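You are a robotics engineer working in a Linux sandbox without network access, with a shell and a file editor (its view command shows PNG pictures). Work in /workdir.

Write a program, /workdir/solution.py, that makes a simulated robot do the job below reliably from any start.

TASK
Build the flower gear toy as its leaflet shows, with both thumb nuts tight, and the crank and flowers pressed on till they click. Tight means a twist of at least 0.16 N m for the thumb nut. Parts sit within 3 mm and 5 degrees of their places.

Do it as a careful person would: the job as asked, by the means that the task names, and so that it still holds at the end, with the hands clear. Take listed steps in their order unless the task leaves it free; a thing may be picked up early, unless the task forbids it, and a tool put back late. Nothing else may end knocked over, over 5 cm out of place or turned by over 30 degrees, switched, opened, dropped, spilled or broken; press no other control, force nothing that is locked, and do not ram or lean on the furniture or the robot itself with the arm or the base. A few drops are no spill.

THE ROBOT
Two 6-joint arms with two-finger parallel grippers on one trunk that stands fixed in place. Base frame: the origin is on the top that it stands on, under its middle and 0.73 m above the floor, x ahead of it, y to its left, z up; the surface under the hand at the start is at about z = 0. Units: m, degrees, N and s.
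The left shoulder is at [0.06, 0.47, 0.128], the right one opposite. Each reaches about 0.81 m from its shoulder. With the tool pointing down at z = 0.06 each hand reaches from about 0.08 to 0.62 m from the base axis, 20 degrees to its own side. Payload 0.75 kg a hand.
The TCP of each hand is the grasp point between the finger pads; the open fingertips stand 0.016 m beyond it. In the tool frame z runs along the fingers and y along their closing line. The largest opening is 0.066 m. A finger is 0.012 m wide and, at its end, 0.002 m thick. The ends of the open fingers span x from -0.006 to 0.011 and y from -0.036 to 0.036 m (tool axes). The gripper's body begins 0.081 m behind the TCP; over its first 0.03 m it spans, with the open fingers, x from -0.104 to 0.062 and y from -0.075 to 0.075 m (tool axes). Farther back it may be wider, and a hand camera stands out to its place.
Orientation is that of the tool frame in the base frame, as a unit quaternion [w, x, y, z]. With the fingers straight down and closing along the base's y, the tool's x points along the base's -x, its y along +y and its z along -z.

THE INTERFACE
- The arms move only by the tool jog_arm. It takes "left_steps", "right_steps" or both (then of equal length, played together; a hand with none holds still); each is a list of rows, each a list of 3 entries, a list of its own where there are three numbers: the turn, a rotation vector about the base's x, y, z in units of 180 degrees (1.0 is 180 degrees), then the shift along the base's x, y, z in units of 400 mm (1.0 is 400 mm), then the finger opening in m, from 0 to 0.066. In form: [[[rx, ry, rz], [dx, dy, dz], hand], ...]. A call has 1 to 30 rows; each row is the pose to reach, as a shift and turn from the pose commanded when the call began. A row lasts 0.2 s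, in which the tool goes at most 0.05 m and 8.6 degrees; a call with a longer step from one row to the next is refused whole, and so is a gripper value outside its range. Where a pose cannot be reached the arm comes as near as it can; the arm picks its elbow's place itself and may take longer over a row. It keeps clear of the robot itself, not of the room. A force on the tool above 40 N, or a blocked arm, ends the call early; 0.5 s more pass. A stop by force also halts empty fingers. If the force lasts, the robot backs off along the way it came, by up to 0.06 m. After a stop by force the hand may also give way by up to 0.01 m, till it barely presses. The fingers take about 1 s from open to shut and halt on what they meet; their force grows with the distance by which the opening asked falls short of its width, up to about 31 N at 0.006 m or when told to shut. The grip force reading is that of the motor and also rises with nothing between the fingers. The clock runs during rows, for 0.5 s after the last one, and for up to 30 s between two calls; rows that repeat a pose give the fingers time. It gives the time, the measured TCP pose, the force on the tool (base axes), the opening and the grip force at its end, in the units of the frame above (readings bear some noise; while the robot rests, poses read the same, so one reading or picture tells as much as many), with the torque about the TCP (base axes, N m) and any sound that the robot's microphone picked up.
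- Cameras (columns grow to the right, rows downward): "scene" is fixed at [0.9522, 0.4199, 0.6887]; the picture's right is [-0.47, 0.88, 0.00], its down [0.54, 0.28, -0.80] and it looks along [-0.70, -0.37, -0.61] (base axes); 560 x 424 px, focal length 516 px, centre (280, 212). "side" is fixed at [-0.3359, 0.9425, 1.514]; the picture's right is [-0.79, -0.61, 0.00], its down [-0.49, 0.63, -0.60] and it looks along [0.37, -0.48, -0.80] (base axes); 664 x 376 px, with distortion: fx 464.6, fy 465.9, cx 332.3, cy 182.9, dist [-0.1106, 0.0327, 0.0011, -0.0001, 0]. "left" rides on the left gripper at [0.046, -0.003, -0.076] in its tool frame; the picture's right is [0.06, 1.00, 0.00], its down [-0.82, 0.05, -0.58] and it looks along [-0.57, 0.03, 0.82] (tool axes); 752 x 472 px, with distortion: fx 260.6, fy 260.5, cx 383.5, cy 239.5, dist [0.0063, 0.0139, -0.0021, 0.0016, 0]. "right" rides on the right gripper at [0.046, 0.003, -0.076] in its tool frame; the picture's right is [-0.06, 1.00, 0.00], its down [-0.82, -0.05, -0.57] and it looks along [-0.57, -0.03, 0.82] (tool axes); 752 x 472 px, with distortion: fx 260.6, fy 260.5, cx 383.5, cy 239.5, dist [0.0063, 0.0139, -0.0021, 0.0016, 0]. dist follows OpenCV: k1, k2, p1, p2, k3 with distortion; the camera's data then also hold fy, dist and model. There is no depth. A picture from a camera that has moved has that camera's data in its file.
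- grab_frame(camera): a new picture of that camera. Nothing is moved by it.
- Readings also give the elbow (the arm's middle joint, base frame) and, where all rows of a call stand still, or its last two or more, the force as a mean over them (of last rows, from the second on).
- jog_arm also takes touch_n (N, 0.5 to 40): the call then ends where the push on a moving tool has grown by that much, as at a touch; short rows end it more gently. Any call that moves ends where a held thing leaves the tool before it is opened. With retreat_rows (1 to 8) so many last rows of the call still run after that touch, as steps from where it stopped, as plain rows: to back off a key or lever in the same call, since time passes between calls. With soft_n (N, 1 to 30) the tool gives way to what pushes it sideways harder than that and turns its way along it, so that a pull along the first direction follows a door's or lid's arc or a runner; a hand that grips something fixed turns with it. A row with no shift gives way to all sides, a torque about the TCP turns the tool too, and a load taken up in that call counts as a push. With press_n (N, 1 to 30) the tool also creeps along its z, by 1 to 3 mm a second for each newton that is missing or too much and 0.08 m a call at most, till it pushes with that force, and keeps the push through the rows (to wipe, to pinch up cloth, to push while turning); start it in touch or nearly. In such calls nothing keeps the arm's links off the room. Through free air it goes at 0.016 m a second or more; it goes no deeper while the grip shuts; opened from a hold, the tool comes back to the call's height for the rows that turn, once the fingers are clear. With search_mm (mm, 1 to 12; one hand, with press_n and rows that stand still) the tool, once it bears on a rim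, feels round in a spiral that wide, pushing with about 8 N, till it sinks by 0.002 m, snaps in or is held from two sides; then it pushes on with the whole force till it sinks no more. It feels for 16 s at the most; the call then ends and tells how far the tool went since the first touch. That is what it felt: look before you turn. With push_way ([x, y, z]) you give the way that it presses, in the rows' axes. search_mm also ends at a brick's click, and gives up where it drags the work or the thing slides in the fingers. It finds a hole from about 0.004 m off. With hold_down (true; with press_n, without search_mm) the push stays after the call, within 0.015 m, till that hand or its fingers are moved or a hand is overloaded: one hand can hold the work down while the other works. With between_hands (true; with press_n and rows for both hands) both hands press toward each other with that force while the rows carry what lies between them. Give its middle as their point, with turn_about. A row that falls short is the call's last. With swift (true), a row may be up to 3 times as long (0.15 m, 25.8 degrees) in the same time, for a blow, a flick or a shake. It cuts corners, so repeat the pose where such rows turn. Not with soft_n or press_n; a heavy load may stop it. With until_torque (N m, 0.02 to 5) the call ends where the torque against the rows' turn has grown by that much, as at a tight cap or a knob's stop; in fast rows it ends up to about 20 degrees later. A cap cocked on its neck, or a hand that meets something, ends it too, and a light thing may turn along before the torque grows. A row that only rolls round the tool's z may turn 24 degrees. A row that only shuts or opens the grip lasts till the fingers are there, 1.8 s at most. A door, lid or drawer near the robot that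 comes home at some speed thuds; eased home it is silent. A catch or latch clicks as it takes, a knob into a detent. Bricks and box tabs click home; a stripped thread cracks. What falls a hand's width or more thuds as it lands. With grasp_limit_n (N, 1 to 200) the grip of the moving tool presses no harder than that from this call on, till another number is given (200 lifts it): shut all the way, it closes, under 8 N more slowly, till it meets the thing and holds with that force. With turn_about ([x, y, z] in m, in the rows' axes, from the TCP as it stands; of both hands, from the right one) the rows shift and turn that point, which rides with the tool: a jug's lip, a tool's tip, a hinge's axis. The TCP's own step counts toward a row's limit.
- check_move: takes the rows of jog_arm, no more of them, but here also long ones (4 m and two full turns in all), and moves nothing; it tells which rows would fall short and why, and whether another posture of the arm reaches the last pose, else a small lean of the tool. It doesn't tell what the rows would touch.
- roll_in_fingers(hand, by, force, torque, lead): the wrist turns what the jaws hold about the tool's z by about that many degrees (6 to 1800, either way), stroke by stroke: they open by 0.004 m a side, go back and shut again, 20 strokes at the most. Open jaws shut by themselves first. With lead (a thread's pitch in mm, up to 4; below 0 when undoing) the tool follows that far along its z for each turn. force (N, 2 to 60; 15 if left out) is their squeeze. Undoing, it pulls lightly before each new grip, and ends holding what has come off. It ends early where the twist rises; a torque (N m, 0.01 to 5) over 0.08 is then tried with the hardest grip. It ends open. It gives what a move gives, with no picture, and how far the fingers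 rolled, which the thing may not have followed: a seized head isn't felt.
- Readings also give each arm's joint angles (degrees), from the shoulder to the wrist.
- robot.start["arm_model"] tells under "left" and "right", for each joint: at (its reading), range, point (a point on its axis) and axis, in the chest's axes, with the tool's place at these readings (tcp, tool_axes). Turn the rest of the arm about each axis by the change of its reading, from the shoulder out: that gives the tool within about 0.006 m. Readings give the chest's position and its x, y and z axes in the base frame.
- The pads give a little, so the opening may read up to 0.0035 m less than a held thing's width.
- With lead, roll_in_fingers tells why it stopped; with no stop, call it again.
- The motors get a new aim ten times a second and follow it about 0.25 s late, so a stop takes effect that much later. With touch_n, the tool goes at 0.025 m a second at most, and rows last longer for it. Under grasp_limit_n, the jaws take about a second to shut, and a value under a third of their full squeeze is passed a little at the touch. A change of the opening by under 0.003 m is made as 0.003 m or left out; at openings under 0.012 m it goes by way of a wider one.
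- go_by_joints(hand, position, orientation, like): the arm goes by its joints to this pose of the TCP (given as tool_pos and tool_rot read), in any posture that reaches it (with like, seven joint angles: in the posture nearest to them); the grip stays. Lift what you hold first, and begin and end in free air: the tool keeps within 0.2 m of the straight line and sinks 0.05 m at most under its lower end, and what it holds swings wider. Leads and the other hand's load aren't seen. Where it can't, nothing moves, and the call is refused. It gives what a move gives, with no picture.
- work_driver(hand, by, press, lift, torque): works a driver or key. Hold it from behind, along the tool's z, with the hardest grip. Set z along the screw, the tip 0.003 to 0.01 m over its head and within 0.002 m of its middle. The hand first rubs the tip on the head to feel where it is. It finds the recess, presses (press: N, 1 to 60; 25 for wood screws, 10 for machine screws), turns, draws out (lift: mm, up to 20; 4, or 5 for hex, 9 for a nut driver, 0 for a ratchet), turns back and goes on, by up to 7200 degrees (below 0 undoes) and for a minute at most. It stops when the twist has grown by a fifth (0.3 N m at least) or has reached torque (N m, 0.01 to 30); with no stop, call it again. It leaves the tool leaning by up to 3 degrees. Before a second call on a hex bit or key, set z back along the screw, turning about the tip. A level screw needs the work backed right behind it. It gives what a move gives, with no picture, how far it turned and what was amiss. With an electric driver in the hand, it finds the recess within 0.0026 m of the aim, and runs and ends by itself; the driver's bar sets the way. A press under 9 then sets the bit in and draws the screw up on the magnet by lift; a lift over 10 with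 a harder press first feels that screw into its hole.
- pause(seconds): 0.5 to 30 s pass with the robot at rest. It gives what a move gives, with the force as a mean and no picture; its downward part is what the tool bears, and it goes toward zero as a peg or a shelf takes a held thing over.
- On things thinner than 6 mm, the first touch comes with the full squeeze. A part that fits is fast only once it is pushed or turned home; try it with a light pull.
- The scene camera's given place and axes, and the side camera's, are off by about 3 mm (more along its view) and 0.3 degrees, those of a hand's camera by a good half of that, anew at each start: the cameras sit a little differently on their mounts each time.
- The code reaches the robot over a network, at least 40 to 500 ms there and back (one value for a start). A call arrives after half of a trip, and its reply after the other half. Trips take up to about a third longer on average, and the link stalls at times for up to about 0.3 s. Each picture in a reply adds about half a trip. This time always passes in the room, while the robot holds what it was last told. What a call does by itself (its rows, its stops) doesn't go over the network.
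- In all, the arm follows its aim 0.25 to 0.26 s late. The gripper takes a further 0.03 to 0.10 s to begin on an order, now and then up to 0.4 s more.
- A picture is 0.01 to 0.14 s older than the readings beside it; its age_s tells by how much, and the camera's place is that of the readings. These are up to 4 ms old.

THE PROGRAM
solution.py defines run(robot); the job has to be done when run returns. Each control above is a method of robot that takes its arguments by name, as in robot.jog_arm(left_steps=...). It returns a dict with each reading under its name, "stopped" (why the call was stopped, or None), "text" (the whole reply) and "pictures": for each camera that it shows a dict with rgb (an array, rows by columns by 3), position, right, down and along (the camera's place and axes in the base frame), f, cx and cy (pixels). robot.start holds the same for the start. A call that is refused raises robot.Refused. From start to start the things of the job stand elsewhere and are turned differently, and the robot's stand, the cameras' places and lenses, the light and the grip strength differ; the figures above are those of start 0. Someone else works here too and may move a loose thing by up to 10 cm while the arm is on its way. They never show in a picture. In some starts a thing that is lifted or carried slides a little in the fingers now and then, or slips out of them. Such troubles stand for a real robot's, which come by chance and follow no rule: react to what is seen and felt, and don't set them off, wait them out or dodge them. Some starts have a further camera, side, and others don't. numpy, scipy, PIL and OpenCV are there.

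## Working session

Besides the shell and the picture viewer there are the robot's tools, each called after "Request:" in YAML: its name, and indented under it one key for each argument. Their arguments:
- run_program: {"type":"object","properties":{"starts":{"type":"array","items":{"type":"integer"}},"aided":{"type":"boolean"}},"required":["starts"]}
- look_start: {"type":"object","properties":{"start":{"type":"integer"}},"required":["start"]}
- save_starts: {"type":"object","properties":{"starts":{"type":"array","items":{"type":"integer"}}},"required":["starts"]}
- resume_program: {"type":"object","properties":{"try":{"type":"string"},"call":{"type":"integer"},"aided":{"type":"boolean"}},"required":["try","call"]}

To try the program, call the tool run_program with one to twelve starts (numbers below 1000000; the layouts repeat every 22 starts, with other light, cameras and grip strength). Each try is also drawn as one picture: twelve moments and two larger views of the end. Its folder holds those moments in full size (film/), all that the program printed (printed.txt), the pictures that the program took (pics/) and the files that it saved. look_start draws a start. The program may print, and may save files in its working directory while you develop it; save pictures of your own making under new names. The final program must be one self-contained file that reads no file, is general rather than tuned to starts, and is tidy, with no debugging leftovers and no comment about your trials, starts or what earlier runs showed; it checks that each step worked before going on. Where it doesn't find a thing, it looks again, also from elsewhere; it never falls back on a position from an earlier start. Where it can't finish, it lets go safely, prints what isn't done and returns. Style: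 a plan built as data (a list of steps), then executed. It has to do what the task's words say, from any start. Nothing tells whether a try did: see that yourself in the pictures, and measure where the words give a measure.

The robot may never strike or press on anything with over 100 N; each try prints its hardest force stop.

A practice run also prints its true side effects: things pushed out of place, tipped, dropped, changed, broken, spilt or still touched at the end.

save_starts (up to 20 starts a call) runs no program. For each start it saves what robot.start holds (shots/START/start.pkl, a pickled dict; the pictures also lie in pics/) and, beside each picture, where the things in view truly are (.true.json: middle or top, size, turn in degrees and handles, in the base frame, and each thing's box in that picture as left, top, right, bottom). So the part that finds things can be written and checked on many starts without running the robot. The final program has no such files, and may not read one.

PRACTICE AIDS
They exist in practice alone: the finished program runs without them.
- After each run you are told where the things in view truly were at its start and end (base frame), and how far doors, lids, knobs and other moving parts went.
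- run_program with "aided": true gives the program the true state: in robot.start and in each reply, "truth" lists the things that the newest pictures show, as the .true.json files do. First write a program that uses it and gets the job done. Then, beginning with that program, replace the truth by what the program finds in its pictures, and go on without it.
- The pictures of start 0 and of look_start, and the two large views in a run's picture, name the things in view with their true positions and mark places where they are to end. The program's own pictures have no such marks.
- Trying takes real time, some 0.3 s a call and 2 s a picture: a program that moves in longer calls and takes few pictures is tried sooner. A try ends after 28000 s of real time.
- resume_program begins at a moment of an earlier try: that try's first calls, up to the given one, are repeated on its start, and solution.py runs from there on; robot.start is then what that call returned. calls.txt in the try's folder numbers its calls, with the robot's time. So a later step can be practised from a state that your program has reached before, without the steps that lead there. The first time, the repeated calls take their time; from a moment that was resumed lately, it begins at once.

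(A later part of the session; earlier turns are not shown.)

```bash
cd /workdir; cat src/h_bench.py src/i_plan.py
```

```text
from g_parts import *


# ---------------------------------------------------------------- what stands on the table

class Trouble(Exception):
    """Something that was tried did not work."""


class Part:
    """A part of the toy. Its pose is kept in the frame of the fixture that it sits in, if any."""

    def __init__(self, survey, name, kind, tint=None):
        self.survey, self.name, self.kind, self.tint = survey, name, kind, tint
        self.anchor = self.local = None
        self.fast, self.failed = False, []

    def put(self, local, anchor=None):
        self.local, self.anchor = local, anchor

    def leave(self, frame):
        self.put(*self.survey.pinned(frame, ("gear board", "flower board")))

    @property
    def frame(self):
        return self.survey.frame(self.anchor) @ self.local if self.anchor else self.local

    @property
    def middle(self):
        return placed(self.frame, self.kind.shape.middle)

    @property
    def slim(self):
        """Whether it shows too little of itself between the fingers to be measured there."""
        return self.kind is AXLE or self.kind is SIGN


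class Bench:
    """The fixtures and parts as last seen."""

    def __init__(self):
        self.survey = Survey()
        kinds = ([(f"{colour} axle", AXLE, None) for colour in HOLES] + [(f"{colour} gear", GEARS[colour], colour) for colour in HOLES]
                 + [(f"{colour} flower", FLOWER, colour) for colour in HOLES if colour != "green"]
                 + [(f"{side} nut", NUT, "yellow") for side in POSTS]
                 + [("crank", CRANK, "green"), ("sign", SIGN, None), ("strip", STRIP, None)])
        self.parts = {name: Part(self.survey, name, kind, tint) for name, kind, tint in kinds}
        self.others = {"robot": (ROBOT_FEET, np.eye(4))}
        self.whites = {hand: [] for hand in SIDE}

    def seen_parts(self, *but):
        return [part for part in self.parts.values() if part.local is not None and part not in but]

    def fixtures(self):
        return [(SCENERY[name], self.survey.frame(name)) for name in sorted(self.survey.known - {"strip"})]

    def solids(self, *but):
        return self.fixtures() + list(self.others.values()) + [(part.kind.bulk, part.frame) for part in self.seen_parts(*but)]

    def near(self, place, reach, *but):
        return [(shape, frame) for shape, frame in self.solids(*but) if -shape.depths(placed(inverse(frame), [place]))[0] < reach]

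    def floors(self, place, reach):
        """The heights of the table and of the flat tops within reach of a place."""
        return [0.0] + [FIXTURES[name].top for name in self.survey.known
                        if (np.abs(placed(inverse(self.survey.frame(name)), place)[:2]) < np.array(FIXTURES[name].size) / 2 + reach).all()]

    def covered(self, view):
        """Where the fingers or the parts hide the fixtures in a picture."""
        hidden = np.zeros_like(view.blind)
        for part in self.seen_parts():
            for corners in part.kind.bulk.corners if part.anchor != "strip" else ():
                view.paint(hidden, placed(part.frame, corners))
        return view.blind | cv2.dilate(hidden, np.ones((7, 7)))

    def masks(self, views, tint, with_glare=False):
        """The patches of this tint that no known part accounts for."""
        masks = []
        for view in views:
            taken = np.zeros_like(view.blind)
            for part in self.seen_parts():
                for corners in part.kind.bulk.corners if part.tint == tint else ():
                    view.paint(taken, placed(part.frame, corners))
            white = np.median(self.whites[view.hand] or [np.ones(3)], 0)
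            masks.append(tinted(view, tint, white, with_glare) & (1 - cv2.dilate(taken, np.ones((3, 3)))))
        return masks

    def identify(self, parts, views, spot, thorough=False):
        """Which of these parts (of one tint) lies at a spot: the merit, the part and its pose."""
        around = spot + lifted(circle(12, corners=4), 0)
        views = sorted((view for view in views if view.shows(around).all()), key=lambda view: length(view.eye - spot))[:4]
        if len(views) < 2:
            return 0.0, None, None
        masks, floors, solids = self.masks(views, parts[0].tint, True), self.floors(spot, 20), self.near(spot, 50)
        if BASE_TOP in floors:
            floors += [placed(part.frame, part.kind.bulk.corners[0])[:, 2].max() for part in self.seen_parts() if part.anchor == "base"]
        kinds = {id(part.kind): part for part in reversed(parts)}
        results = [(*recognise(part.kind, views, masks, spot, floors, solids, thorough), part) for part in kinds.values()]
        worth, frame, part = max(results, key=lambda result: result[0])
        return worth, part, frame


# ---------------------------------------------------------------- a hand at work

CRUISE, BACK_OFF = 150.0, 30.0


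def backed(tool, distance=BACK_OFF):
    return shifted(tool, -distance * tool[:3, 2])


def parked(hand):
    return pose((230, 340 * SIDE[hand], 210), hanging(0))


class Hand(Arm):
    def __init__(self, robot, hand, bench):
        super().__init__(robot, hand, bench.survey)
        self.bench = bench
        self.held = self.in_hand = self.leg = self.seat = None

    def take(self, reply):
        super().take(reply)
        self.carry()

    def carry(self):
        if getattr(self, "held", None):
            self.held.put(self.tool @ self.in_hand)

    def look(self, strain=1.0):
        """A picture, placed by the fixtures in it."""
        view = super().look()
        self.survey.advance(view, strain)
        self.survey.hide_fingers(view)
        self.carry()
        blind = self.bench.covered(view)
        view.fits = self.survey.locate(view, sorted(self.survey.known), blind)
        if view.fits.get("base") is False:
            self.survey.doubt("base", 4.0, 1 * DEG)
            view.fits.update(self.survey.locate(view, ["base"], blind))
            log("  base again", view.fits)  #dbg
        self.carry()
        log("  look", self.robot.n - 1, {n[:6]: ok for n, ok in view.fits.items()}, round(getattr(view, "surprise", -1), 1))  #dbg
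        return view

    def line(self, end, step=30.0, start=None):
        """The joints' path along a straight line of the tool, or None where it can't be reached."""
        start = self.tool if start is None else start
        twist = twist_between(start, end)
        count = int(max(length(twist[:3]) / step, length(twist[3:]) / (6 * DEG))) + 1
        path = [self.joints_for(nudged(start, twist * (k + 1) / count)) for k in range(count)]
        return path if all((margins(joints) > -3 * DEG).all() for joints in path) else None

    def slide(self, *stations, step=5.0, grip=None):
        """Goes through these poses in straight lines."""
        lines = [self.line(end, step, start) for start, end in zip((self.tool,) + stations, stations)]
        if not all(lines):
            raise Trouble("a place is out of reach")
        self.move(sum(lines, []), grip)

    def move(self, path, grip=None):
        stopped = self.follow(path, grip)
        if stopped:
            self.reset_aim()
            raise Trouble(f"the {self.hand} arm was stopped: {stopped}")

    def nodding(self, joints, depths):
        """The joints' path that lowers the tool by these depths with the shoulder alone."""
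        lever = length((forward(self.hand, joints)[0][:3, 3] - shoulder_of(self.hand))[:2])
        return [joints + np.eye(6)[1] * depth / lever for depth in depths]

    def dip(self, end, beyond):
        """Goes down to a pose, and beyond it by the shoulder alone, so that what is met is not scraped sideways."""
        path = self.line(end, 2.0)
        if not path:
            raise Trouble("a place is out of reach")
        self.move(path + self.nodding(path[-1], np.arange(beyond, 0, -1.7)[::-1]))

    def back_off(self):
        """Draws the hand back, or up if it holds something; at the end of its reach the shoulder lifts it."""
        end = shifted(self.tool, BACK_OFF * Z) if self.held else backed(self.tool)
        self.move(self.line(end, 6.0) or self.nodding(self.joints, np.linspace(-6, -BACK_OFF, 5)))

    def body(self, width):
        """Points of the hand and of what it holds, in the tool's axes."""
        points = hand_points(width)
        return np.r_[points, placed(self.in_hand, self.held.kind.bulk.points)] if self.held else points

    def overhead(self, tool):
        """The tool's pose as near to the cruising height as its reach allows."""
        inward = unit((shoulder_of(self.hand) - tool[:3, 3]) * [1, 1, 0])
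        for rise in np.linspace(max(CRUISE - tool[2, 3], 0), 0, 5):
            for back in np.linspace(0, 0.6 * rise, 4):
                above = shifted(tool, rise * Z + back * inward)
                if (margins(self.joints_for(above)) > 4 * DEG).all():
                    return above
        return tool

    def routes(self, end):
        """Paths of the joints to a pose: straight if that is short, up and across, or by way of a drawn-in posture."""
        twist = twist_between(self.tool, end)
        if length(twist[:3]) < 130 and length(twist[3:]) < 50 * DEG and self.line(end):
            yield self.line(end)
        above = self.overhead(end)
        up, down = self.line(self.overhead(self.tool)) or [self.joints], self.line(end, start=above)
        if down:
            first, last, home = up[-1], self.joints_for(above), self.joints_for(parked(self.hand))
            drawn_in = [np.r_[joints[0], home[1:5], joints[5]] for joints in (first, last)]
            for stops in ([last], [drawn_in[0], last], [drawn_in[1], last], drawn_in + [last],
                          [drawn_in[0], np.r_[last[0], home[1:5], first[5]], drawn_in[1], last]):
                yield up + [joints for a, b in zip([first] + stops, stops) for joints in joint_path(self.hand, a, b)] + down

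    def travel(self, end, grip=None):
        """Goes to a pose by the first route that is free. The grip changes only in an empty hand."""
        grip = None if self.held else grip
        solids, body = self.bench.solids(self.held), self.body(max(self.width, grip or 0))

        def room(joints):
            return clearance(placed(self.survey.tool(self.hand, joints), body), solids)

        at_ends = min(room(self.joints), clearance(placed(end, body), solids)) - 1
        for needed in (min(at_ends, 10.0), min(at_ends, 3.0)):
            for path in self.routes(end):
                if all(room(a + share * (b - a)) > needed for a, b in zip([self.joints] + path, path) for share in (0.5, 1)):
                    return self.move(path, grip)
        raise Trouble("there is no free way to a place")

    def squeeze(self, grip, **options):
        self.send([self.aim], grip, **options)

    def study(self, view, part, spreads, reach, about=None, slips=(np.eye(4),)):
        """The part's pose by one more picture, from the known one after any of these slips, and how well the picture agrees."""
        screens, about = self.bench.near(part.middle, 50, part), pose(part.middle) if about is None else about
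        starts = [about @ slip @ inverse(about) @ part.frame for slip in slips]
        return best_fit(part.kind.shape, [refine(part.kind.shape, start, [view], reach, screens, belief(start, about, spreads))
                                          for start in starts], [view], screens)
from h_bench import *


# ---------------------------------------------------------------- choosing grips, and places to change them

Grip = namedtuple("Grip", "tool hold cost")
Leg = namedtuple("Leg", "hand grip start end opening last")
PITCHES = np.r_[np.arange(-170, 181, 10), 45, -45, 135, -135] * DEG
STEEPEST, HOVER = 57 * DEG, 45.0
SPARE_PLACES = ((165, 0), (150, 190), (150, -190), (310, 290), (310, -320))


def spins(count):
    return np.array([flat_pose(0, 0, k * 2 * np.pi / count) for k in range(count)])


def grips_of(kind, known={}):
    """The poses of the tool, in the part's frame, at which only the pads touch the part."""
    if id(kind) not in known:
        known[id(kind)] = []
        for rank, hold in enumerate(kind.holds):
            points = hand_points(hold.width + 2)
            for line in hold.lines if hold.width < OPEN - 5 else ():
                for pitch in PITCHES:
                    axes = turn(X * hold.rise) @ hanging(line - np.pi / 2, pitch)
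                    tool = pose(hold.centre - axes @ (hold.across, 0, PAD[2] - hold.reach), axes)
                    if all(kind.shape.depths(placed(backed(tool, back), points)).max() < -0.3 for back in (0, 8, 16)):
                        known[id(kind)].append(Grip(tool, hold, 0.5 * rank))
    return known[id(kind)]


def ease(hand, offsets, tools, leaning):
    """A cost for each of many poses of the tool: for its lean, joints near their ends and a stretched elbow; infinite out of reach."""
    tilts = np.arccos(np.clip(-tools[..., 2, 2], -1, 1))
    costs, fair = np.full(tilts.shape, np.inf), (tilts < STEEPEST) & (np.abs(tools[..., 2, 1]) < 0.6)
    there = tools[fair]
    before, above = there.copy(), there.copy()
    before[:, :3, 3] -= BACK_OFF * there[:, :3, 2]
    above[:, 2, 3] += HOVER
    joints = backward(hand, np.array([there, before, above])) - offsets
    spare = margins(joints).min(0) / DEG
    cost = (np.square(np.maximum(16 - spare, 0) / 12).sum(1) + 0.15 * joints[0, :, 5] ** 2 + 3 * there[:, 2, 1] ** 2
            + leaning * (tilts[fair] / (30 * DEG)) ** 2 + np.square(np.maximum(50 - joints[..., 2].min(0) / DEG, 0) / 14))
    costs[fair] = np.where((spare > 1).all(1) & (joints[..., 2].min(0) > 25 * DEG), cost, np.inf)
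    return costs


class Planner:
    """Finds the cheapest chain of carries that brings a part to one of its goal poses."""

    def __init__(self, bench, part, goals=None, fitters=SIDE, leaning=1.0, leg_cost=4.0):
        self.bench, self.part, self.kind, self.leg_cost = bench, part, part.kind, leg_cost
        self.grips, self.solids = grips_of(part.kind), bench.solids(part)
        self.goals, self.fitters, self.leaning = goals, fitters, leaning

    def resting(self, place, axes):
        return pose(np.r_[(place - axes @ self.kind.shape.middle)[:2], place[2] - (self.kind.shape.points @ axes[2]).min()], axes)

    def spare_places(self):
        """Free level places near the handy ones."""
        radius = self.kind.shape.radius + 12
        disc = lifted(np.r_[circle(radius, corners=16), circle(radius * 0.6, corners=12), circle(radius * 0.25, corners=4)], 0)
        shifts = sorted(((x, y, 0) for x in range(-75, 76, 15) for y in range(-105, 106, 15)), key=length)
        for handy in SPARE_PLACES:
            for place in np.array(shifts, float) + np.r_[handy, 0]:
                place[2] = max(self.bench.floors(place, -radius))
                if place[2] <= BOARD_TOP and clearance(disc + place + 5 * Z, self.solids) > 4.5 and not any(
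                        length((part.middle - place)[:2]) < radius + part.kind.shape.radius + 10
                        for part in self.bench.seen_parts(self.part) if part.kind is not STRIP):
                    yield place
                    break

    def stops(self):
        """Ways to lay the part down: the poses to let go at, the poses that it may then be taken from."""
        headings = spins(12)[:, :3, :3]
        for place in self.spare_places():
            if self.kind.steady is not None:
                standing = [self.resting(place, axes) for axes in spins(24)[:, :3, :3]]
                leaning = [self.resting(place, axes @ turn(X * tilt)) for axes in headings
                           for tilt in (self.kind.steady, -self.kind.steady) if tilt]
                yield standing + leaning, standing
            for rest in self.kind.rests:
                for axes in headings:
                    lying = self.resting(place, axes @ turn(X * rest)) @ spins(2 - self.kind.folds % 2)
                    yield lying, lying

    def table(self, frames, leaning=1.0, hands=SIDE):
        """The costs by pose of the part, hand and grip."""
        tools = np.array(frames)[:, None] @ np.array([grip.tool for grip in self.grips])
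        return np.stack([ease(hand, self.bench.survey.offsets(hand), tools, leaning) + (0 if hand in hands else np.inf)
                         for hand in SIDE], 1)

    def poor_sight(self):
        """The costs by goal and grip for fingers that hide the base's ends or, leaning back, the part."""
        axes = self.goals[:, None, :3, :3] @ np.array([grip.tool[:3, :3] for grip in self.grips])
        return 1.5 * (axes[..., 1] @ self.bench.survey.frame("base")[:3, 1]) ** 4 + 4 * np.maximum(axes[..., 2, 0], 0)

    def room(self, hand, tool, width, gaps):
        """The widest opening at which the hand has room at this pose, and a cost for how little that is."""
        _, joints, _ = forward(hand, backward(hand, tool))
        forearm = joints[2] + np.linspace(0, 1, 8)[:, None] * (joints[4] - joints[2])
        if clearance(forearm, self.solids, 50) < 45:
            return width, np.inf
        results = []
        for gap in gaps:
            points = hand_points(min(width + 2 * gap, OPEN))
            points = np.concatenate([placed(at, points) for at in (tool, backed(tool, 10), backed(tool), shifted(tool, 20 * Z))])
            free = clearance(points, self.solids, 5.0)
            cost = 0.15 * max(4 - free, 0) ** 2 + 2 * max(1.2 - free, 0) ** 2 + 0.3 * (gaps[0] - gap)
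            results.append((cost if free > -0.3 else np.inf, min(width + 2 * gap, OPEN)))
            if free >= 3:
                break
        return min(results)[::-1]

    def chain(self, stops, limit=np.inf):
        """The first carry of the cheapest chain by way of these stops."""
        takes = [self.part.frame @ spins(self.kind.folds)] + [taken for _, taken in stops]
        leaves = [left for left, _ in stops] + [self.goals]
        frames = [np.concatenate(group) for group in (takes, leaves)]
        taken_from, left_at = (np.repeat(np.arange(len(group)) + first, [len(poses) for poses in group])
                               for group, first in ((takes, 0), (leaves, 1)))
        costs = [self.table(frames[0]) + [grip.cost for grip in self.grips] + self.leg_cost,
                 np.concatenate([self.table(left) for left in leaves[:-1]] + [self.table(self.goals, self.leaning, self.fitters)])]
        costs[1][-len(self.goals):] += self.poor_sight()[:, None]
        tools = frames[0][taken_from == 0][:, None] @ np.array([grip.tool for grip in self.grips])
        for tool in self.part.failed:
            alike = (np.abs(tools - tool)[..., :3, :3].max((2, 3)) < 0.3) & (np.abs(tools - tool)[..., :3, 3].max(2) < 8)
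            costs[0][taken_from == 0] += 3.0 * alike[:, None]
        openings = {}
        for _ in range(1500):
            picks, places = (np.minimum.reduceat(cost, np.flatnonzero(np.diff(np.r_[-1, stop]))) for cost, stop
                             in zip(costs, (taken_from, left_at)))
            to_go = np.r_[np.full(len(picks), np.inf), 0]
            for _ in range(5):
                to_go[:-1] = (picks + (places + to_go[1:, None, None]).min(0)).min((1, 2))
            if to_go[0] >= limit:
                return None
            onward, stop, steps = places + to_go[1:, None, None], 0, []
            while stop < len(picks):
                hand, grip = np.unravel_index(np.argmin(picks[stop] + onward.min(0)), picks.shape[1:])
                following = 1 + np.argmin(onward[:, hand, grip])
                for end, (stops_of, here) in enumerate(((taken_from, stop), (left_at, following))):
                    steps.append((end, np.argmin(np.where(stops_of == here, costs[end][:, hand, grip], np.inf)), hand, grip))
                stop = following
            unchecked = [step for step in steps if step not in openings]
            for end, row, hand, grip in unchecked:
                openings[end, row, hand, grip], cost = self.room(list(SIDE)[hand], frames[end][row] @ self.grips[grip].tool,
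                                                                 self.grips[grip].hold.width, (4.0, 2.5) if end else (6.5, 4.5, 3.0))
                costs[end][row, hand, grip] += cost
            if not unchecked:
                (_, start, hand, grip), (_, end, _, _) = steps[:2]
                log("  plan %.1f" % to_go[0], len(steps) // 2, "legs, checks", len(openings))  #dbg
                return Leg(list(SIDE)[hand], self.grips[grip], frames[0][start], frames[1][end],
                           (openings[steps[0]], openings[steps[1]]), len(steps) == 2)
        return None

    def way_down(self, hand, grip):
        """Where a hand can lay down what it holds by this grip, and its opening there; None if nowhere."""
        frames = np.array([frame for left, _ in self.stops() for frame in left]).reshape(-1, 4, 4)
        costs = ease(hand, self.bench.survey.offsets(hand), frames @ grip.tool, 1.0)
        for index in np.argsort(costs)[:np.isfinite(costs).sum()]:
            opening, cost = self.room(hand, frames[index] @ grip.tool, grip.hold.width, (4.0, 2.5))
            if cost < 3:
                return frames[index], opening
        return None

    def first_leg(self):
        """Where no chain leads to a goal, the part is carried to a free place as it lies, to come to rest anew."""
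        leg = self.chain([], 2 * self.leg_cost) or self.chain(list(self.stops()))
        if leg:
            return leg
        self.goals = np.array([self.resting(place, axes @ self.part.frame[:3, :3])
                               for place in self.spare_places() for axes in spins(12)[:, :3, :3]])
        self.fitters, self.leaning = SIDE, 1.0
        leg = self.chain([])
        return leg and leg._replace(last=False)
```

```bash
cd /workdir; cat src/j_crew.py; cat dev/tail.py
```

```text
from i_plan import *
from contextlib import suppress


# ---------------------------------------------------------------- both hands: looking over the table

# Places (x, y on the hand's own side, z), yaws and pitches of the tool.
SETTLING_LOOKS = [((290, 60, 190), 0, 0), ((270, 20, 130), -50, 10), ((280, 60, 110), 30, -10), ((240, 120, 120), -100, 0)]
OVERVIEW = [((360, 150, 190), 0, 15), ((280, 200, 190), 0, 0), ((170, 130, 190), 0, 0), ((170, 330, 190), 0, 0),
            ((280, 330, 190), 0, 0), ((370, 330, 190), 0, 0), ((300, 450, 190), 0, 0)]
FIXTURE_REGIONS = {"base": (285, 0), "strip": (397, 0), "gear board": (310, 300), "flower board": (310, -345)}
SURE, PLAUSIBLE = 0.48, 0.33
LOOSE = np.r_[10.0, 10.0, 10.0, 0.5, 0.5, 0.5]


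class Scouts:
    def __init__(self, robot):
        self.robot, self.bench = robot, Bench()
        self.survey, self.parts = self.bench.survey, self.bench.parts
        self.hands = {side: Hand(robot, side, self.bench) for side in SIDE}
        self.busy, self.faults = "left", (Trouble, robot.Refused, ValueError, cv2.error)

    def use(self, side):
        """This side's hand, with the other one out of its way. A stop of one hand shifts the idle one's aim, too."""
        for other in self.hands.values():
            if other.hand != side:
                self.park(other)
        if side != self.busy:
            self.hands[side].reset_aim()
        self.busy = side
        return self.hands[side]

    def park(self, hand):
        if length(twist_between(hand.tool, parked(hand.hand))[:3]) > 30:
            hand.travel(parked(hand.hand))

    def seek_fixture(self, view, name, near, span, yaws):
        """Seeks a fixture in a picture. Where the find does not fit, all stays as it was."""
        kept = self.survey.state.copy(), self.survey.cover.copy(), set(self.survey.known)
        fixture = FIXTURES[name]
        self.survey.put(name, *oblong_in(view, fixture.size, fixture.top, fixture.colour, near, span, yaws))
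        view.fits = self.survey.locate(view, sorted(self.survey.known), self.bench.covered(view))
        log("found", name, view.fits.get(name), self.survey.state[self.survey.slots[name]])  #dbg
        if not view.fits.get(name):
            self.survey.state, self.survey.cover, self.survey.known = kept

    def look_from(self, hand, place, yaw, pitch):
        """One picture of the table from above. Fixtures that are not yet known, or have been moved, are sought in it."""
        side = SIDE[hand.hand]
        hand.travel(pose(np.multiply(place, (1, side, 1)), hanging(side * yaw * DEG, pitch * DEG)), OPEN)
        view = hand.look()
        for name, near in FIXTURE_REGIONS.items():
            known = name in self.survey.known
            frame = self.survey.frame(name) if known else flat_pose(*near, -90 * DEG)
            shown = view.shows(placed(frame, FIXTURES[name].points)).mean()
            wanted = not view.fits.get(name) and (known or not self.bench.seen_parts())
            if wanted and shown > (0.4 if name in ("base", "strip") else 0.7) and abs(view.eye[1] - frame[1, 3]) < 160:
                span, swing = (110, 30) if known else (70, 14)
                self.seek_fixture(view, name, frame[:2, 3], span, yaw_of(frame) + np.arange(-swing, swing + 1, 2) * DEG)
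        view.pin = self.survey.pinned(view.pose)
        white = table_white(view, self.survey)
        if white is not None:
            self.bench.whites[hand.hand].append(white)
        return view

    def look_round(self, side):
        """Pictures of one side of the table; of the base alone if the hand holds something."""
        hand = self.use(side)
        return [self.look_from(hand, *station) for station in SETTLING_LOOKS[:1] + ([] if hand.held else OVERVIEW)]

    def survey_table(self):
        """Finds the arms' errors, the fixtures, the leaflet and every part."""
        for hand in self.hands.values():
            hand.reset_aim()
        views = []
        for side in SIDE:
            hand = self.use(side)
            hand.travel(pose((290, 60 * SIDE[side], 110), hanging(0)))
            for opening in (20.0, OPEN):
                hand.squeeze(opening)
                self.survey.seat_camera(Arm.look(hand))
            views += [self.look_from(hand, *station) for station in SETTLING_LOOKS + OVERVIEW]
        if set(FIXTURES) - self.survey.known:
            raise Trouble("not found: " + ", ".join(set(FIXTURES) - self.survey.known))
        for view in views:
            local, anchor = view.pin
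            view.pose = self.survey.frame(anchor) @ local if anchor else local
        for colour, place in zip(HOLES, AXLE_STORE):
            self.parts[f"{colour} axle"].put(pose(place), "gear board")
        self.parts["sign"].put(pose(SIGN_STORE), "flower board")
        self.parts["strip"].put(pose(REST_TOP * Z), "strip")
        self.bench.others["rest"] = (REST, self.survey.frame("strip"))
        self.bench.others["leaflet"] = (LEAFLET, find_leaflet(views, self.bench.solids()[:3] + [(STRIP.bulk, self.parts["strip"].frame)]))
        self.find_parts(views)
        nuts = [self.parts[f"{side} nut"] for side in POSTS]
        if all(nut.local is not None for nut in nuts) and nuts[0].middle[1] < nuts[1].middle[1]:
            for nut, frame in zip(nuts, (nuts[1].frame, nuts[0].frame)):
                nut.leave(frame)

    def close_views(self, spot, count=3, yaws=np.arange(0, 360, 20) * DEG):
        """Pictures of a spot from nearby, from sides as far apart as the arm and the room allow."""
        side = "left" if spot[1] > 0 else "right"
        hand, tools = self.use(self.busy if abs(spot[1]) < 100 else side), []
        for yaw in yaws:
            eye = spot + 150 * (np.cos(30 * DEG) * Z - np.sin(30 * DEG) * heading(yaw))
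            axes = hanging(yaw, 15 * DEG)
            tools.append(pose(eye - axes @ CAMERA_SEAT[hand.hand][:3, 3], axes))
        costs = ease(hand.hand, self.survey.offsets(hand.hand), np.array(tools), 0)
        costs[[clearance(placed(tool, hand_points(OPEN)), self.bench.solids()) < 12 for tool in tools]] = np.inf
        chosen = []
        while len(chosen) < count and np.isfinite(costs.min()):
            chosen.append(np.argmin(costs))
            costs = costs + 8 * np.maximum(1 - np.abs(wrapped(yaws - yaws[chosen[-1]])) / (110 * DEG), 0)
        views = []
        for index in sorted(chosen, key=lambda k: hand.joints_for(tools[k])[5]):
            with suppress(Trouble):
                hand.travel(tools[index], OPEN)
                views.append(hand.look())
        return views

    def inspect(self, part, guesses, spreads=LOOSE, *details):
        """The part's pose by close pictures, starting from each of these guesses, and how well they agree with it."""
        self.look_from(self.hands[self.busy], *SETTLING_LOOKS[0])
        views, screens = self.close_views(part.middle, 2, *details), self.bench.near(part.middle, 50, part)
        starts = [best_spin(part.kind, part.frame @ guess, views, screens) for guess in guesses]
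        return best_fit(part.kind.shape, [refine(part.kind.shape, start, views, 5, screens, belief(start, start, spreads))
                                          for start in starts], views, screens)

    def missing(self, tint):
        return [part for part in self.parts.values() if part.tint == tint and part.local is None]

    def find_at(self, parts, views, spot):
        """Puts down the one of these parts that lies at a spot, if one does. Closer pictures are added to the views."""
        worth, part, frame = self.bench.identify(parts, views, spot)
        if worth < SURE:
            views += self.close_views(spot)
            worth, part, frame = self.bench.identify(parts, views, spot)
        if worth < SURE:
            worth, part, frame = self.bench.identify(parts, views, spot, thorough=True)
        log("spot", spot, "%.2f" % worth, part and part.name, frame is not None and (placed(frame, part.kind.shape.middle), round(angle_between(frame[:3, 2], Z) / DEG)))  #dbg
        if worth > PLAUSIBLE:
            part.leave(frame)

    def find_parts(self, views):
        """Seeks every coloured part whose place is not known."""
        for tint in TINTS:
            tried = [placed(self.survey.frame("base"), (u, AXLE_LINE, 30)) for u in POSTS.values() if self.parts["strip"].anchor != "base"]
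            while self.missing(tint) and len(tried) < 8:
                leaflet, stand = self.bench.others["leaflet"]
                spots = [spot for spot in coloured_spots(views, self.bench.masks(views, tint), self.survey.frame("base"))
                         if all(length((spot - other)[:2]) > 20 for other in tried)
                         and not (leaflet.depths(placed(inverse(stand), spot - np.outer((-6, 25, 60, 100), X))) > 0).any()]
                if not spots:
                    break
                tried.append(spots[0])
                self.find_at(self.missing(tint), views, spots[0])

    def find_strip(self, views):
        """Seeks the strip where it has fallen: at any yaw, on the table or on something."""
        part, screens = self.parts["strip"], self.bench.solids()
        starts = [flat_pose(x, y, yaw + half, top - STRIP_THICK) for view in views[:2] for top in (7.0, 21.0, 45.0)
                  for x, y, yaw in [oblong_in(view, STRIP_SIZE, top, PALE, FIXTURE_REGIONS["base"], 170, np.arange(0, 180, 3) * DEG)]
                  for half in (0, np.pi)]
        frame, agrees = best_fit(STRIP.shape, [refine(STRIP.shape, start, views[:4], 14, screens) for start in starts], views[:4], screens)
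        log("strip", "%.2f" % agrees, frame[:3, 3], yaw_of(frame) / DEG, angle_between(frame[:3, 2], Z) / DEG)  #dbg
        if agrees > SURE:
            part.leave(frame)

    def find(self, part):
        """Seeks a part that is not where it was, on the whole table."""
        views = []
        for side in sorted(SIDE, key=lambda side: side != self.busy):
            views += self.look_round(side)
            self.find_parts(views)
            if part.kind is STRIP:
                self.find_strip(views[-1 - len(OVERVIEW):])
            if part.local is not None:
                return
        raise Trouble(f"the {part.name} was not found")
import os,pickle,time,traceback,sys,resource
np.set_printoptions(precision=2,suppress=True,linewidth=200)
def log(*a): print(*a,file=LOG,flush=True)
def show(t): return t*[1,1,1,1/DEG,1/DEG,1/DEG]
def describe(T): return 'tilt%d yaw%d'%(angle_between(T[:3,2],-Z)/DEG,np.arctan2(-T[0,1],T[1,1])/DEG)
class Rec:
    def __init__(s,r): s.r=r; s.start=r.start; s.Refused=r.Refused; s.n=0; s.last={k:v for k,v in r.start.items() if k!='pictures'}; s.log=[]; os.makedirs('snaps',exist_ok=True); s.calls=0; s.tag=''
    def grab_frame(s,camera):
        r=s.r.grab_frame(camera=camera); s.calls+=1
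        d=dict(r['pictures'][camera]); d.update(cam=camera,read=s.last,truth=r.get('truth'),tag=s.tag); d['rgb']=cv2.imencode('.jpg',d['rgb'][...,::-1],[1,97,cv2.IMWRITE_JPEG_SAMPLING_FACTOR,cv2.IMWRITE_JPEG_SAMPLING_FACTOR_444])[1]
        pickle.dump(d,open(f'snaps/{s.n:03d}_{camera}.pkl','wb')); s.n+=1
        return r
    def __getattr__(s,name):
        f=getattr(s.r,name)
        def g(**kw):
            r=f(**kw); s.calls+=1
            s.last={k:v for k,v in r.items() if k not in('pictures','truth')}
            s.log.append((s.calls,name,kw,s.last))
            extra=[l for l in r['text'].split('\n') if not l.startswith(('t:','left_','right_','chest','left joints','right joints'))]
            if extra: log('   >>',s.calls,name,' | '.join(extra)[:300])
            return r
        return g
def state_of(crew):
    b=crew.bench
    return dict(survey=b.survey.__dict__,parts={n:{k:v for k,v in p.__dict__.items() if k not in('survey','kind')} for n,p in b.parts.items()},whites=b.whites,others={k:v[1] for k,v in b.others.items()},
        hands={h:dict(aim=a.aim,grip=a.grip,seats=a.seats,joints=a.joints) for h,a in crew.hands.items()},calls=crew.robot.calls)
def restore(crew,d):
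    b=crew.bench; b.survey.__dict__.update(d['survey']); b.whites=d['whites']
    for n,p in d['parts'].items(): b.parts[n].__dict__.update(p)
    for k,F in d['others'].items(): b.others[k]=({'robot':ROBOT_FEET,'rest':REST,'leaflet':LEAFLET}[k],F)
    for h,a in d['hands'].items(): crew.hands[h].__dict__.update(a)
    crew.robot.calls=d['calls']
def run(robot):
    global LOG
    LOG=open('log.txt','w'); robot=Rec(robot); crew=Crew(robot); first=0; t0=time.time()
    if 'resume' in OPTS:
        r,*k=OPTS['resume'].split(':'); first=int(k[-1]); restore(crew,pickle.load(open(f'/workdir/runs/{r}/state{int(k[0]):02d}.pkl','rb')))
    try:
        for k,(name,*args) in enumerate(PLAN):
            if k<first or k in eval(OPTS.get('skip','()')): continue
            pickle.dump(state_of(crew),open(f'state{k:02d}.pkl','wb'))
            if k>=int(OPTS.get('stop',99)): break
            log('STEP',k,name,args,'call',robot.calls,'t',robot.last['t'],'real %.0f cpu %.0f'%(time.time()-t0,time.process_time()))
            if not crew.do(name,*args): print('GAVE UP at',k,name,args); log('GAVE UP'); pickle.dump(state_of(crew),open('state99.pkl','wb')); break
        pickle.dump(state_of(crew),open(f'state{len(PLAN):02d}.pkl','wb'))
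        if 'stop' not in OPTS: crew.withdraw()
        log('END call',robot.calls,'real %.0f cpu %.0f'%(time.time()-t0,time.process_time()),'MB',resource.getrusage(0).ru_maxrss//1000)
    except Exception as e:
        pickle.dump(state_of(crew),open('state99.pkl','wb')); log('call',robot.calls)
        log(traceback.format_exc()); print('FAILED at step',k,name,args,repr(e))
    pickle.dump(robot.log,open('log.pkl','wb'))
```

```bash
cd /workdir; sed -n 1,250p src/k_job.py
```

```text
from j_crew import *


# ---------------------------------------------------------------- both hands: handling the parts

# A part's pose in the base when it is home, how high above that it meets its counterpart, and the number of turns
# about its axis that do as well.
Seat = namedtuple("Seat", "frame entry choices")
LYING = np.r_[2.0, 2.0, 0.7, 2 * DEG, 2 * DEG, 3 * DEG]
SEATED = np.r_[1.0, 1.0, 2.0, 2 * DEG, 2 * DEG, 3 * DEG]
HELD = np.r_[1.5, 0.3, 1.0, 1 * DEG, 3 * DEG, 3 * DEG]
IN_SLOT = np.r_[2.0, 0.3, 0.4, 2 * DEG, 0.7 * DEG, 0.5 * DEG]
MISFITS = [pose((-0.19 * tilt, 0, height), turn(Y * tilt * DEG)) for height, tilt in ((0, 0), (5, 0), (10, 0), (7, 13.5), (7, -13.5))]
SLIPS = [pose((x, 0, z), turn(Y * tilt * DEG)) for x in (0, -3.5, 3.5, -7, 7) for z in (0, -3, 3, 6) for tilt in (0, -12, 12)]
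ROLLS = np.array([0, -6, 6, -12, 12, -20, 20]) * DEG
SLACK, FAINT = 3.5, 0.22
WOUND_BACK, WOUND_UP, CLEAR_OF_NUT, TIGHT = -105 * DEG, 158 * DEG, 43.0, 0.3


class Guess:
    """Where an opening truly is, beside its measured place along some ways, in view of the misses so far."""

    def __init__(self, ways, catch):
        self.ways, self.catch = ways, catch
        self.places = np.stack(np.meshgrid(*[np.arange(-3.6, 3.7, 0.3)] * len(ways)), -1).reshape(-1, len(ways))
        self.odds = 1 / (1 + (self.places ** 2).sum(1) / 2) ** 3

    def chances(self, landing, catch):
        return 1 / (1 + (((self.places - landing) ** 2).sum(-1) / catch ** 2) ** 2)

    def best(self):
        return self.places[np.argmax(self.chances(self.places[:, None], 1.2 * self.catch) @ self.odds)] @ self.ways

    def missed(self, landing):
        self.odds = self.odds * (1 - 0.85 * self.chances(self.ways @ landing, self.catch))


class Carriers(Scouts):
    def pick(self, hand, part, leg):
        """Takes a part, and lifts it clear."""
        part.put(part.local @ inverse(part.frame) @ leg.start, part.anchor)
        part.failed.append(leg.start @ leg.grip.tool)
        hand.travel(backed(part.frame @ leg.grip.tool), leg.opening[0])
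        view = hand.look()
        frame, agrees = hand.study(view, part, LYING, 8)
        log("  before", "%.2f" % agrees, show(twist_between(part.frame, frame)))  #dbg
        if agrees < PLAUSIBLE and (not part.slim or view.fits.get(part.anchor) is False):
            if not part.slim:
                part.put(None)
            raise Trouble(f"the {part.name} is not where it was")
        if not part.slim:
            part.leave(frame)
        target = part.frame @ leg.grip.tool
        hand.slide(backed(target, 16), target)
        missed = twist_between(np.eye(4), inverse(target) @ hand.tool)
        hand.squeeze(0)
        log("  grasp", show(missed), "width", hand.width, leg.grip.hold.width)  #dbg
        if not leg.grip.hold.width - 3.6 < hand.width < leg.grip.hold.width + 2 or hand.width < 1.5:
            raise Trouble(f"the fingers did not close on the {part.name}")
        grasp = leg.grip.tool @ nudged(np.eye(4), missed * [1, 0, 1, 0, 1, 1])
        hand.held, hand.in_hand, hand.leg = part, inverse(grasp), leg
        if part.kind is STRIP:
            self.survey.known.discard("strip")
        hand.slide(shifted(hand.tool, 22 * Z), step=4.0)

    def study_held(self, hand, spreads=HELD):
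        """Takes a picture, and measures in it how the held part sits in the fingers, unless it is too slim for that."""
        view, pads = hand.look(), hand.tool @ pose(PAD - 4 * Z)
        if not hand.held.slim:
            frame, agrees = hand.study(view, hand.held, spreads, 6, pads)
            rolls = [pose(axes=turn(hand.in_hand[:3, 2] * roll)) for roll in ROLLS]
            for slips in (rolls, SLIPS, [slip @ roll for slip in SLIPS for roll in rolls[1:3]]):
                if agrees < SURE:
                    slipped, better = hand.study(view, hand.held, HELD, 6, pads, slips)
                    log("  slid? %.2f %.2f" % (agrees, better))  #dbg
                    if better > max(agrees, PLAUSIBLE):
                        frame, agrees = slipped, better
            log("  held", "%.2f" % agrees, show(twist_between(hand.in_hand, inverse(hand.tool) @ frame)))  #dbg
            if agrees > FAINT:
                hand.in_hand = inverse(hand.tool) @ frame
                hand.carry()
        return view

    def study_axle(self, hand, seat, play):
        """Looks for the held axle's tip against the bare base. Up to play it is taken to be shifted, beyond that to have swung."""
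        hand.travel(self.over_seat(hand, seat, seat.entry + 20) @ pose(12 * Y))
        off = tip_shift(hand.look(), hand.held.frame, hand.tool[:3, 0])
        shift, pads = np.clip(off, -play, play), pose(PAD - 4 * Z)
        swing = pose(axes=turn(Y * (off - shift) / (hand.in_hand - pads)[2, 3]))
        hand.in_hand = pose(shift * X) @ pads @ swing @ inverse(pads) @ hand.in_hand

    def release(self, hand, opening):
        hand.squeeze(opening)
        hand.held = None
        hand.back_off()

    def lay(self, hand, end, opening):
        """Lays the held part down, and sees how it has come to rest."""
        part = hand.held
        floor = placed(end, part.kind.shape.points)[:, 2].min()  #dbg
        hand.travel(shifted(end, 20 * Z) @ inverse(hand.in_hand))
        self.study_held(hand)
        hand.dip(shifted(end, 0.5 * Z) @ inverse(hand.in_hand), 3.0)
        log("  laid at", placed(part.frame, part.kind.shape.points)[:, 2].min() - floor, hand.reply[hand.hand + "_force"])  #dbg
        self.release(hand, opening + 4)
        spot, view = part.middle, hand.look()
        frame, agrees = hand.study(view, part, LYING, 6)
        log("  lies", "%.2f" % agrees, show(twist_between(part.frame, frame)))  #dbg
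        part.leave(frame)
        if agrees < SURE and part.tint:
            part.put(None)
            self.find_at([part], [view], spot)

    def put_away(self, hand):
        """Lays what a hand holds on a free place, or else where it was taken from."""
        part, leg = hand.held, hand.leg
        sunk = max(self.bench.floors(leg.start[:3, 3], 0)) - placed(leg.start, part.kind.shape.points)[:, 2].min()
        way = Planner(self.bench, part).way_down(hand.hand, leg.grip)
        self.lay(hand, *(way or (shifted(leg.start, max(sunk, 0) * Z), leg.opening[0])))

    def bring(self, part, seat, fitters=SIDE, leaning=4.0):
        """Carries a part, changing the grip as needed, till a hand holds it ready for its seat. Gives that hand."""
        for hand in self.hands.values():
            if hand.held is part:
                return hand
        for legs in range(6):
            if part.local is None:
                self.find(part)
            base = self.survey.frame("base")
            leg = Planner(self.bench, part, base @ seat.frame @ spins(seat.choices), fitters, leaning, 4.0 + 3 * legs).first_leg()
            if leg is None:
                raise Trouble(f"the {part.name} cannot be grasped")
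            log(" leg", leg.hand, "hold", leg.grip.hold.width, "from", leg.start[:3, 3], describe(leg.start @ leg.grip.tool), "to", leg.end[:3, 3], describe(leg.end @ leg.grip.tool), leg.opening)  #dbg
            hand = self.use(leg.hand)
            hand.seat = seat._replace(frame=inverse(base) @ leg.end)
            self.pick(hand, part, leg)
            if leg.last:
                return hand
            self.lay(hand, leg.end, leg.opening[1])
        raise Trouble(f"the {part.name} could not be turned the right way up")

    def over_seat(self, hand, seat, height, beside=0):
        return shifted(self.survey.frame("base") @ seat.frame, height * Z + beside) @ inverse(hand.in_hand)

    def off_seat(self, frame, seat):
        return twist_between(self.survey.frame("base") @ seat.frame, frame)

    def engage(self, hand, seat, depth=5.0, stray=3.8, ways=np.eye(3)[:2], catch=1.0):
        """Lowers the held part till it has entered this deep. After a miss it lifts it, looks, and tries beside."""
        part, guess, drift = hand.held, Guess(ways, catch), 0 * Z
        hand.clicked = False
        for misses in range(16):
            if part.kind is AXLE:
                self.study_axle(hand, seat, 0.3 if misses else 2.0)
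            elif not misses:
                hand.travel(self.over_seat(hand, seat, seat.entry + 22))
                self.study_held(hand)
            aim = guess.best()
            hand.slide(self.over_seat(hand, seat, seat.entry + 12, aim - drift), step=3.0)
            if self.study_held(hand, HELD / 2).fits.get("base") is False:
                raise Trouble("the base is not where it was")
            hand.dip(self.over_seat(hand, seat, seat.entry - 3, aim - drift), 5.0)
            log("  peck", aim[:2], show(self.off_seat(part.frame, seat)), hand.reply[hand.hand + "_force"])  #dbg
            if 2.5 < seat.entry - self.off_seat(part.frame, seat)[2] < depth:
                hand.send([hand.bearing(part.frame[:3, 3], 13.0)] * 3)
                self.study_held(hand)
                log("  bear", show(self.off_seat(part.frame, seat)), hand.reply[hand.hand + "_force"])  #dbg
            landing = self.off_seat(part.frame, seat)[:3]
            self.survey.doubt("base", 0.4, 0.15 * DEG)
            if hand.clicked or seat.entry - landing[2] > depth and length(landing[:2]) < stray:
                return
            guess.missed(landing)
            drift = drift + 0.3 * (landing - aim) * [1, 1, 0]
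        raise Trouble(f"the {part.name} does not go into its place")

    def lower(self, hand, twist):
        """Takes the engaged part down to its seat. Where it catches, it is twisted to and fro by this angle."""
        part, seat = hand.held, hand.seat
        for swing in (0, 0, twist, 1.5 * twist):
            off = self.off_seat(part.frame, seat)
            beside, height = off[:3] * [0.7, 0.7, 0], max(off[2] - 5, 0)
            if swing:
                hand.slide(*[self.over_seat(hand, seat._replace(frame=seat.frame @ flat_pose(0, 0, side * swing)), height, beside)
                             for side in (1, -1)], step=2.0)
            hand.dip(self.over_seat(hand, seat, -1.0, beside), 4.0)
            log("  down", show(self.off_seat(part.frame, seat)), hand.reply[hand.hand + "_force"])  #dbg
            self.survey.doubt("base", 0.5, 0.2 * DEG)
            if length(self.off_seat(part.frame, seat)[:2]) > 5:
                raise Trouble(f"the {part.name} went beside its place")
            if self.off_seat(part.frame, seat)[2] < SLACK:
                return

    def is_home(self, frame, seat):
        off = self.off_seat(frame, seat)
        return length(off[:2]) < 4.0 and abs(off[2]) < 2.8 and length(off[3:5]) < 4.5 * DEG

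    def check_seat(self, part, seat, *details):
        """Makes sure by close pictures that a part is in its place."""
        frame, agrees = self.inspect(part, MISFITS[:3] if part.kind is AXLE else MISFITS, *details)
        log("  inspected", "%.2f" % agrees, show(self.off_seat(frame, seat)))  #dbg
        if agrees < FAINT:
            part.put(part.frame if part.slim else None)
            raise Trouble(f"the {part.name} is not to be seen in its place")
        if not self.is_home(frame, seat):
            part.leave(frame)
            raise Trouble(f"the {part.name} is not right in its place")

    def leave_seated(self, hand):
        """Lets go of the seated part, and looks whether it is in its place."""
        part, seat = hand.held, hand.seat
        hand.relax()
        self.release(hand, hand.leg.opening[1])
        part.put(seat.frame, "base")
        frame, agrees = hand.study(hand.look(), part, SEATED, 5)
        log("  seated", "%.2f" % agrees, show(self.off_seat(frame, seat)))  #dbg
        if part.kind is SIGN:
            self.check_seat(part, seat, IN_SLOT, yaw_of(self.survey.frame("base")) + np.arange(60, 121, 15) * DEG)
        elif agrees < PLAUSIBLE or not self.is_home(frame, seat):
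            self.check_seat(part, seat, SEATED * [0.3, 0.3, 1, 0.3, 0.3, 1] if part.kind is AXLE else LOOSE)
        elif part.tint:
            part.put(inverse(self.survey.frame("base")) @ frame, "base")

    def mount(self, part, seat, twist):
        hand = self.bring(part, seat)
        self.engage(hand, hand.seat)
        self.lower(hand, twist)
        self.leave_seated(hand)

    def come_clear(self, keep):
        """Backs the hands off. What they hold is laid down, unless it is to be kept and cannot be taken anew."""
        for hand in self.hands.values():
            hand.relax()
            if hand.held and hand.width < 0.3 * hand.leg.grip.hold.width:
                hand.held.put(None)
                hand.held = None
            if not hand.held and hand.grip == 0:
                hand.squeeze(hand.width + 8)
            if hand.tool[2, 3] < CRUISE - 40:
                hand.back_off()
            if hand.held and (hand.held.tint or not keep):
                self.put_away(hand)


# ---------------------------------------------------------------- the steps of the job

class Crew(Carriers):
    def fit_axle(self, colour):
        self.mount(self.parts[f"{colour} axle"], Seat(pose((HOLES[colour], AXLE_LINE, 10)), 14, 24), 5 * DEG)

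    def fit_gear(self, colour):
```

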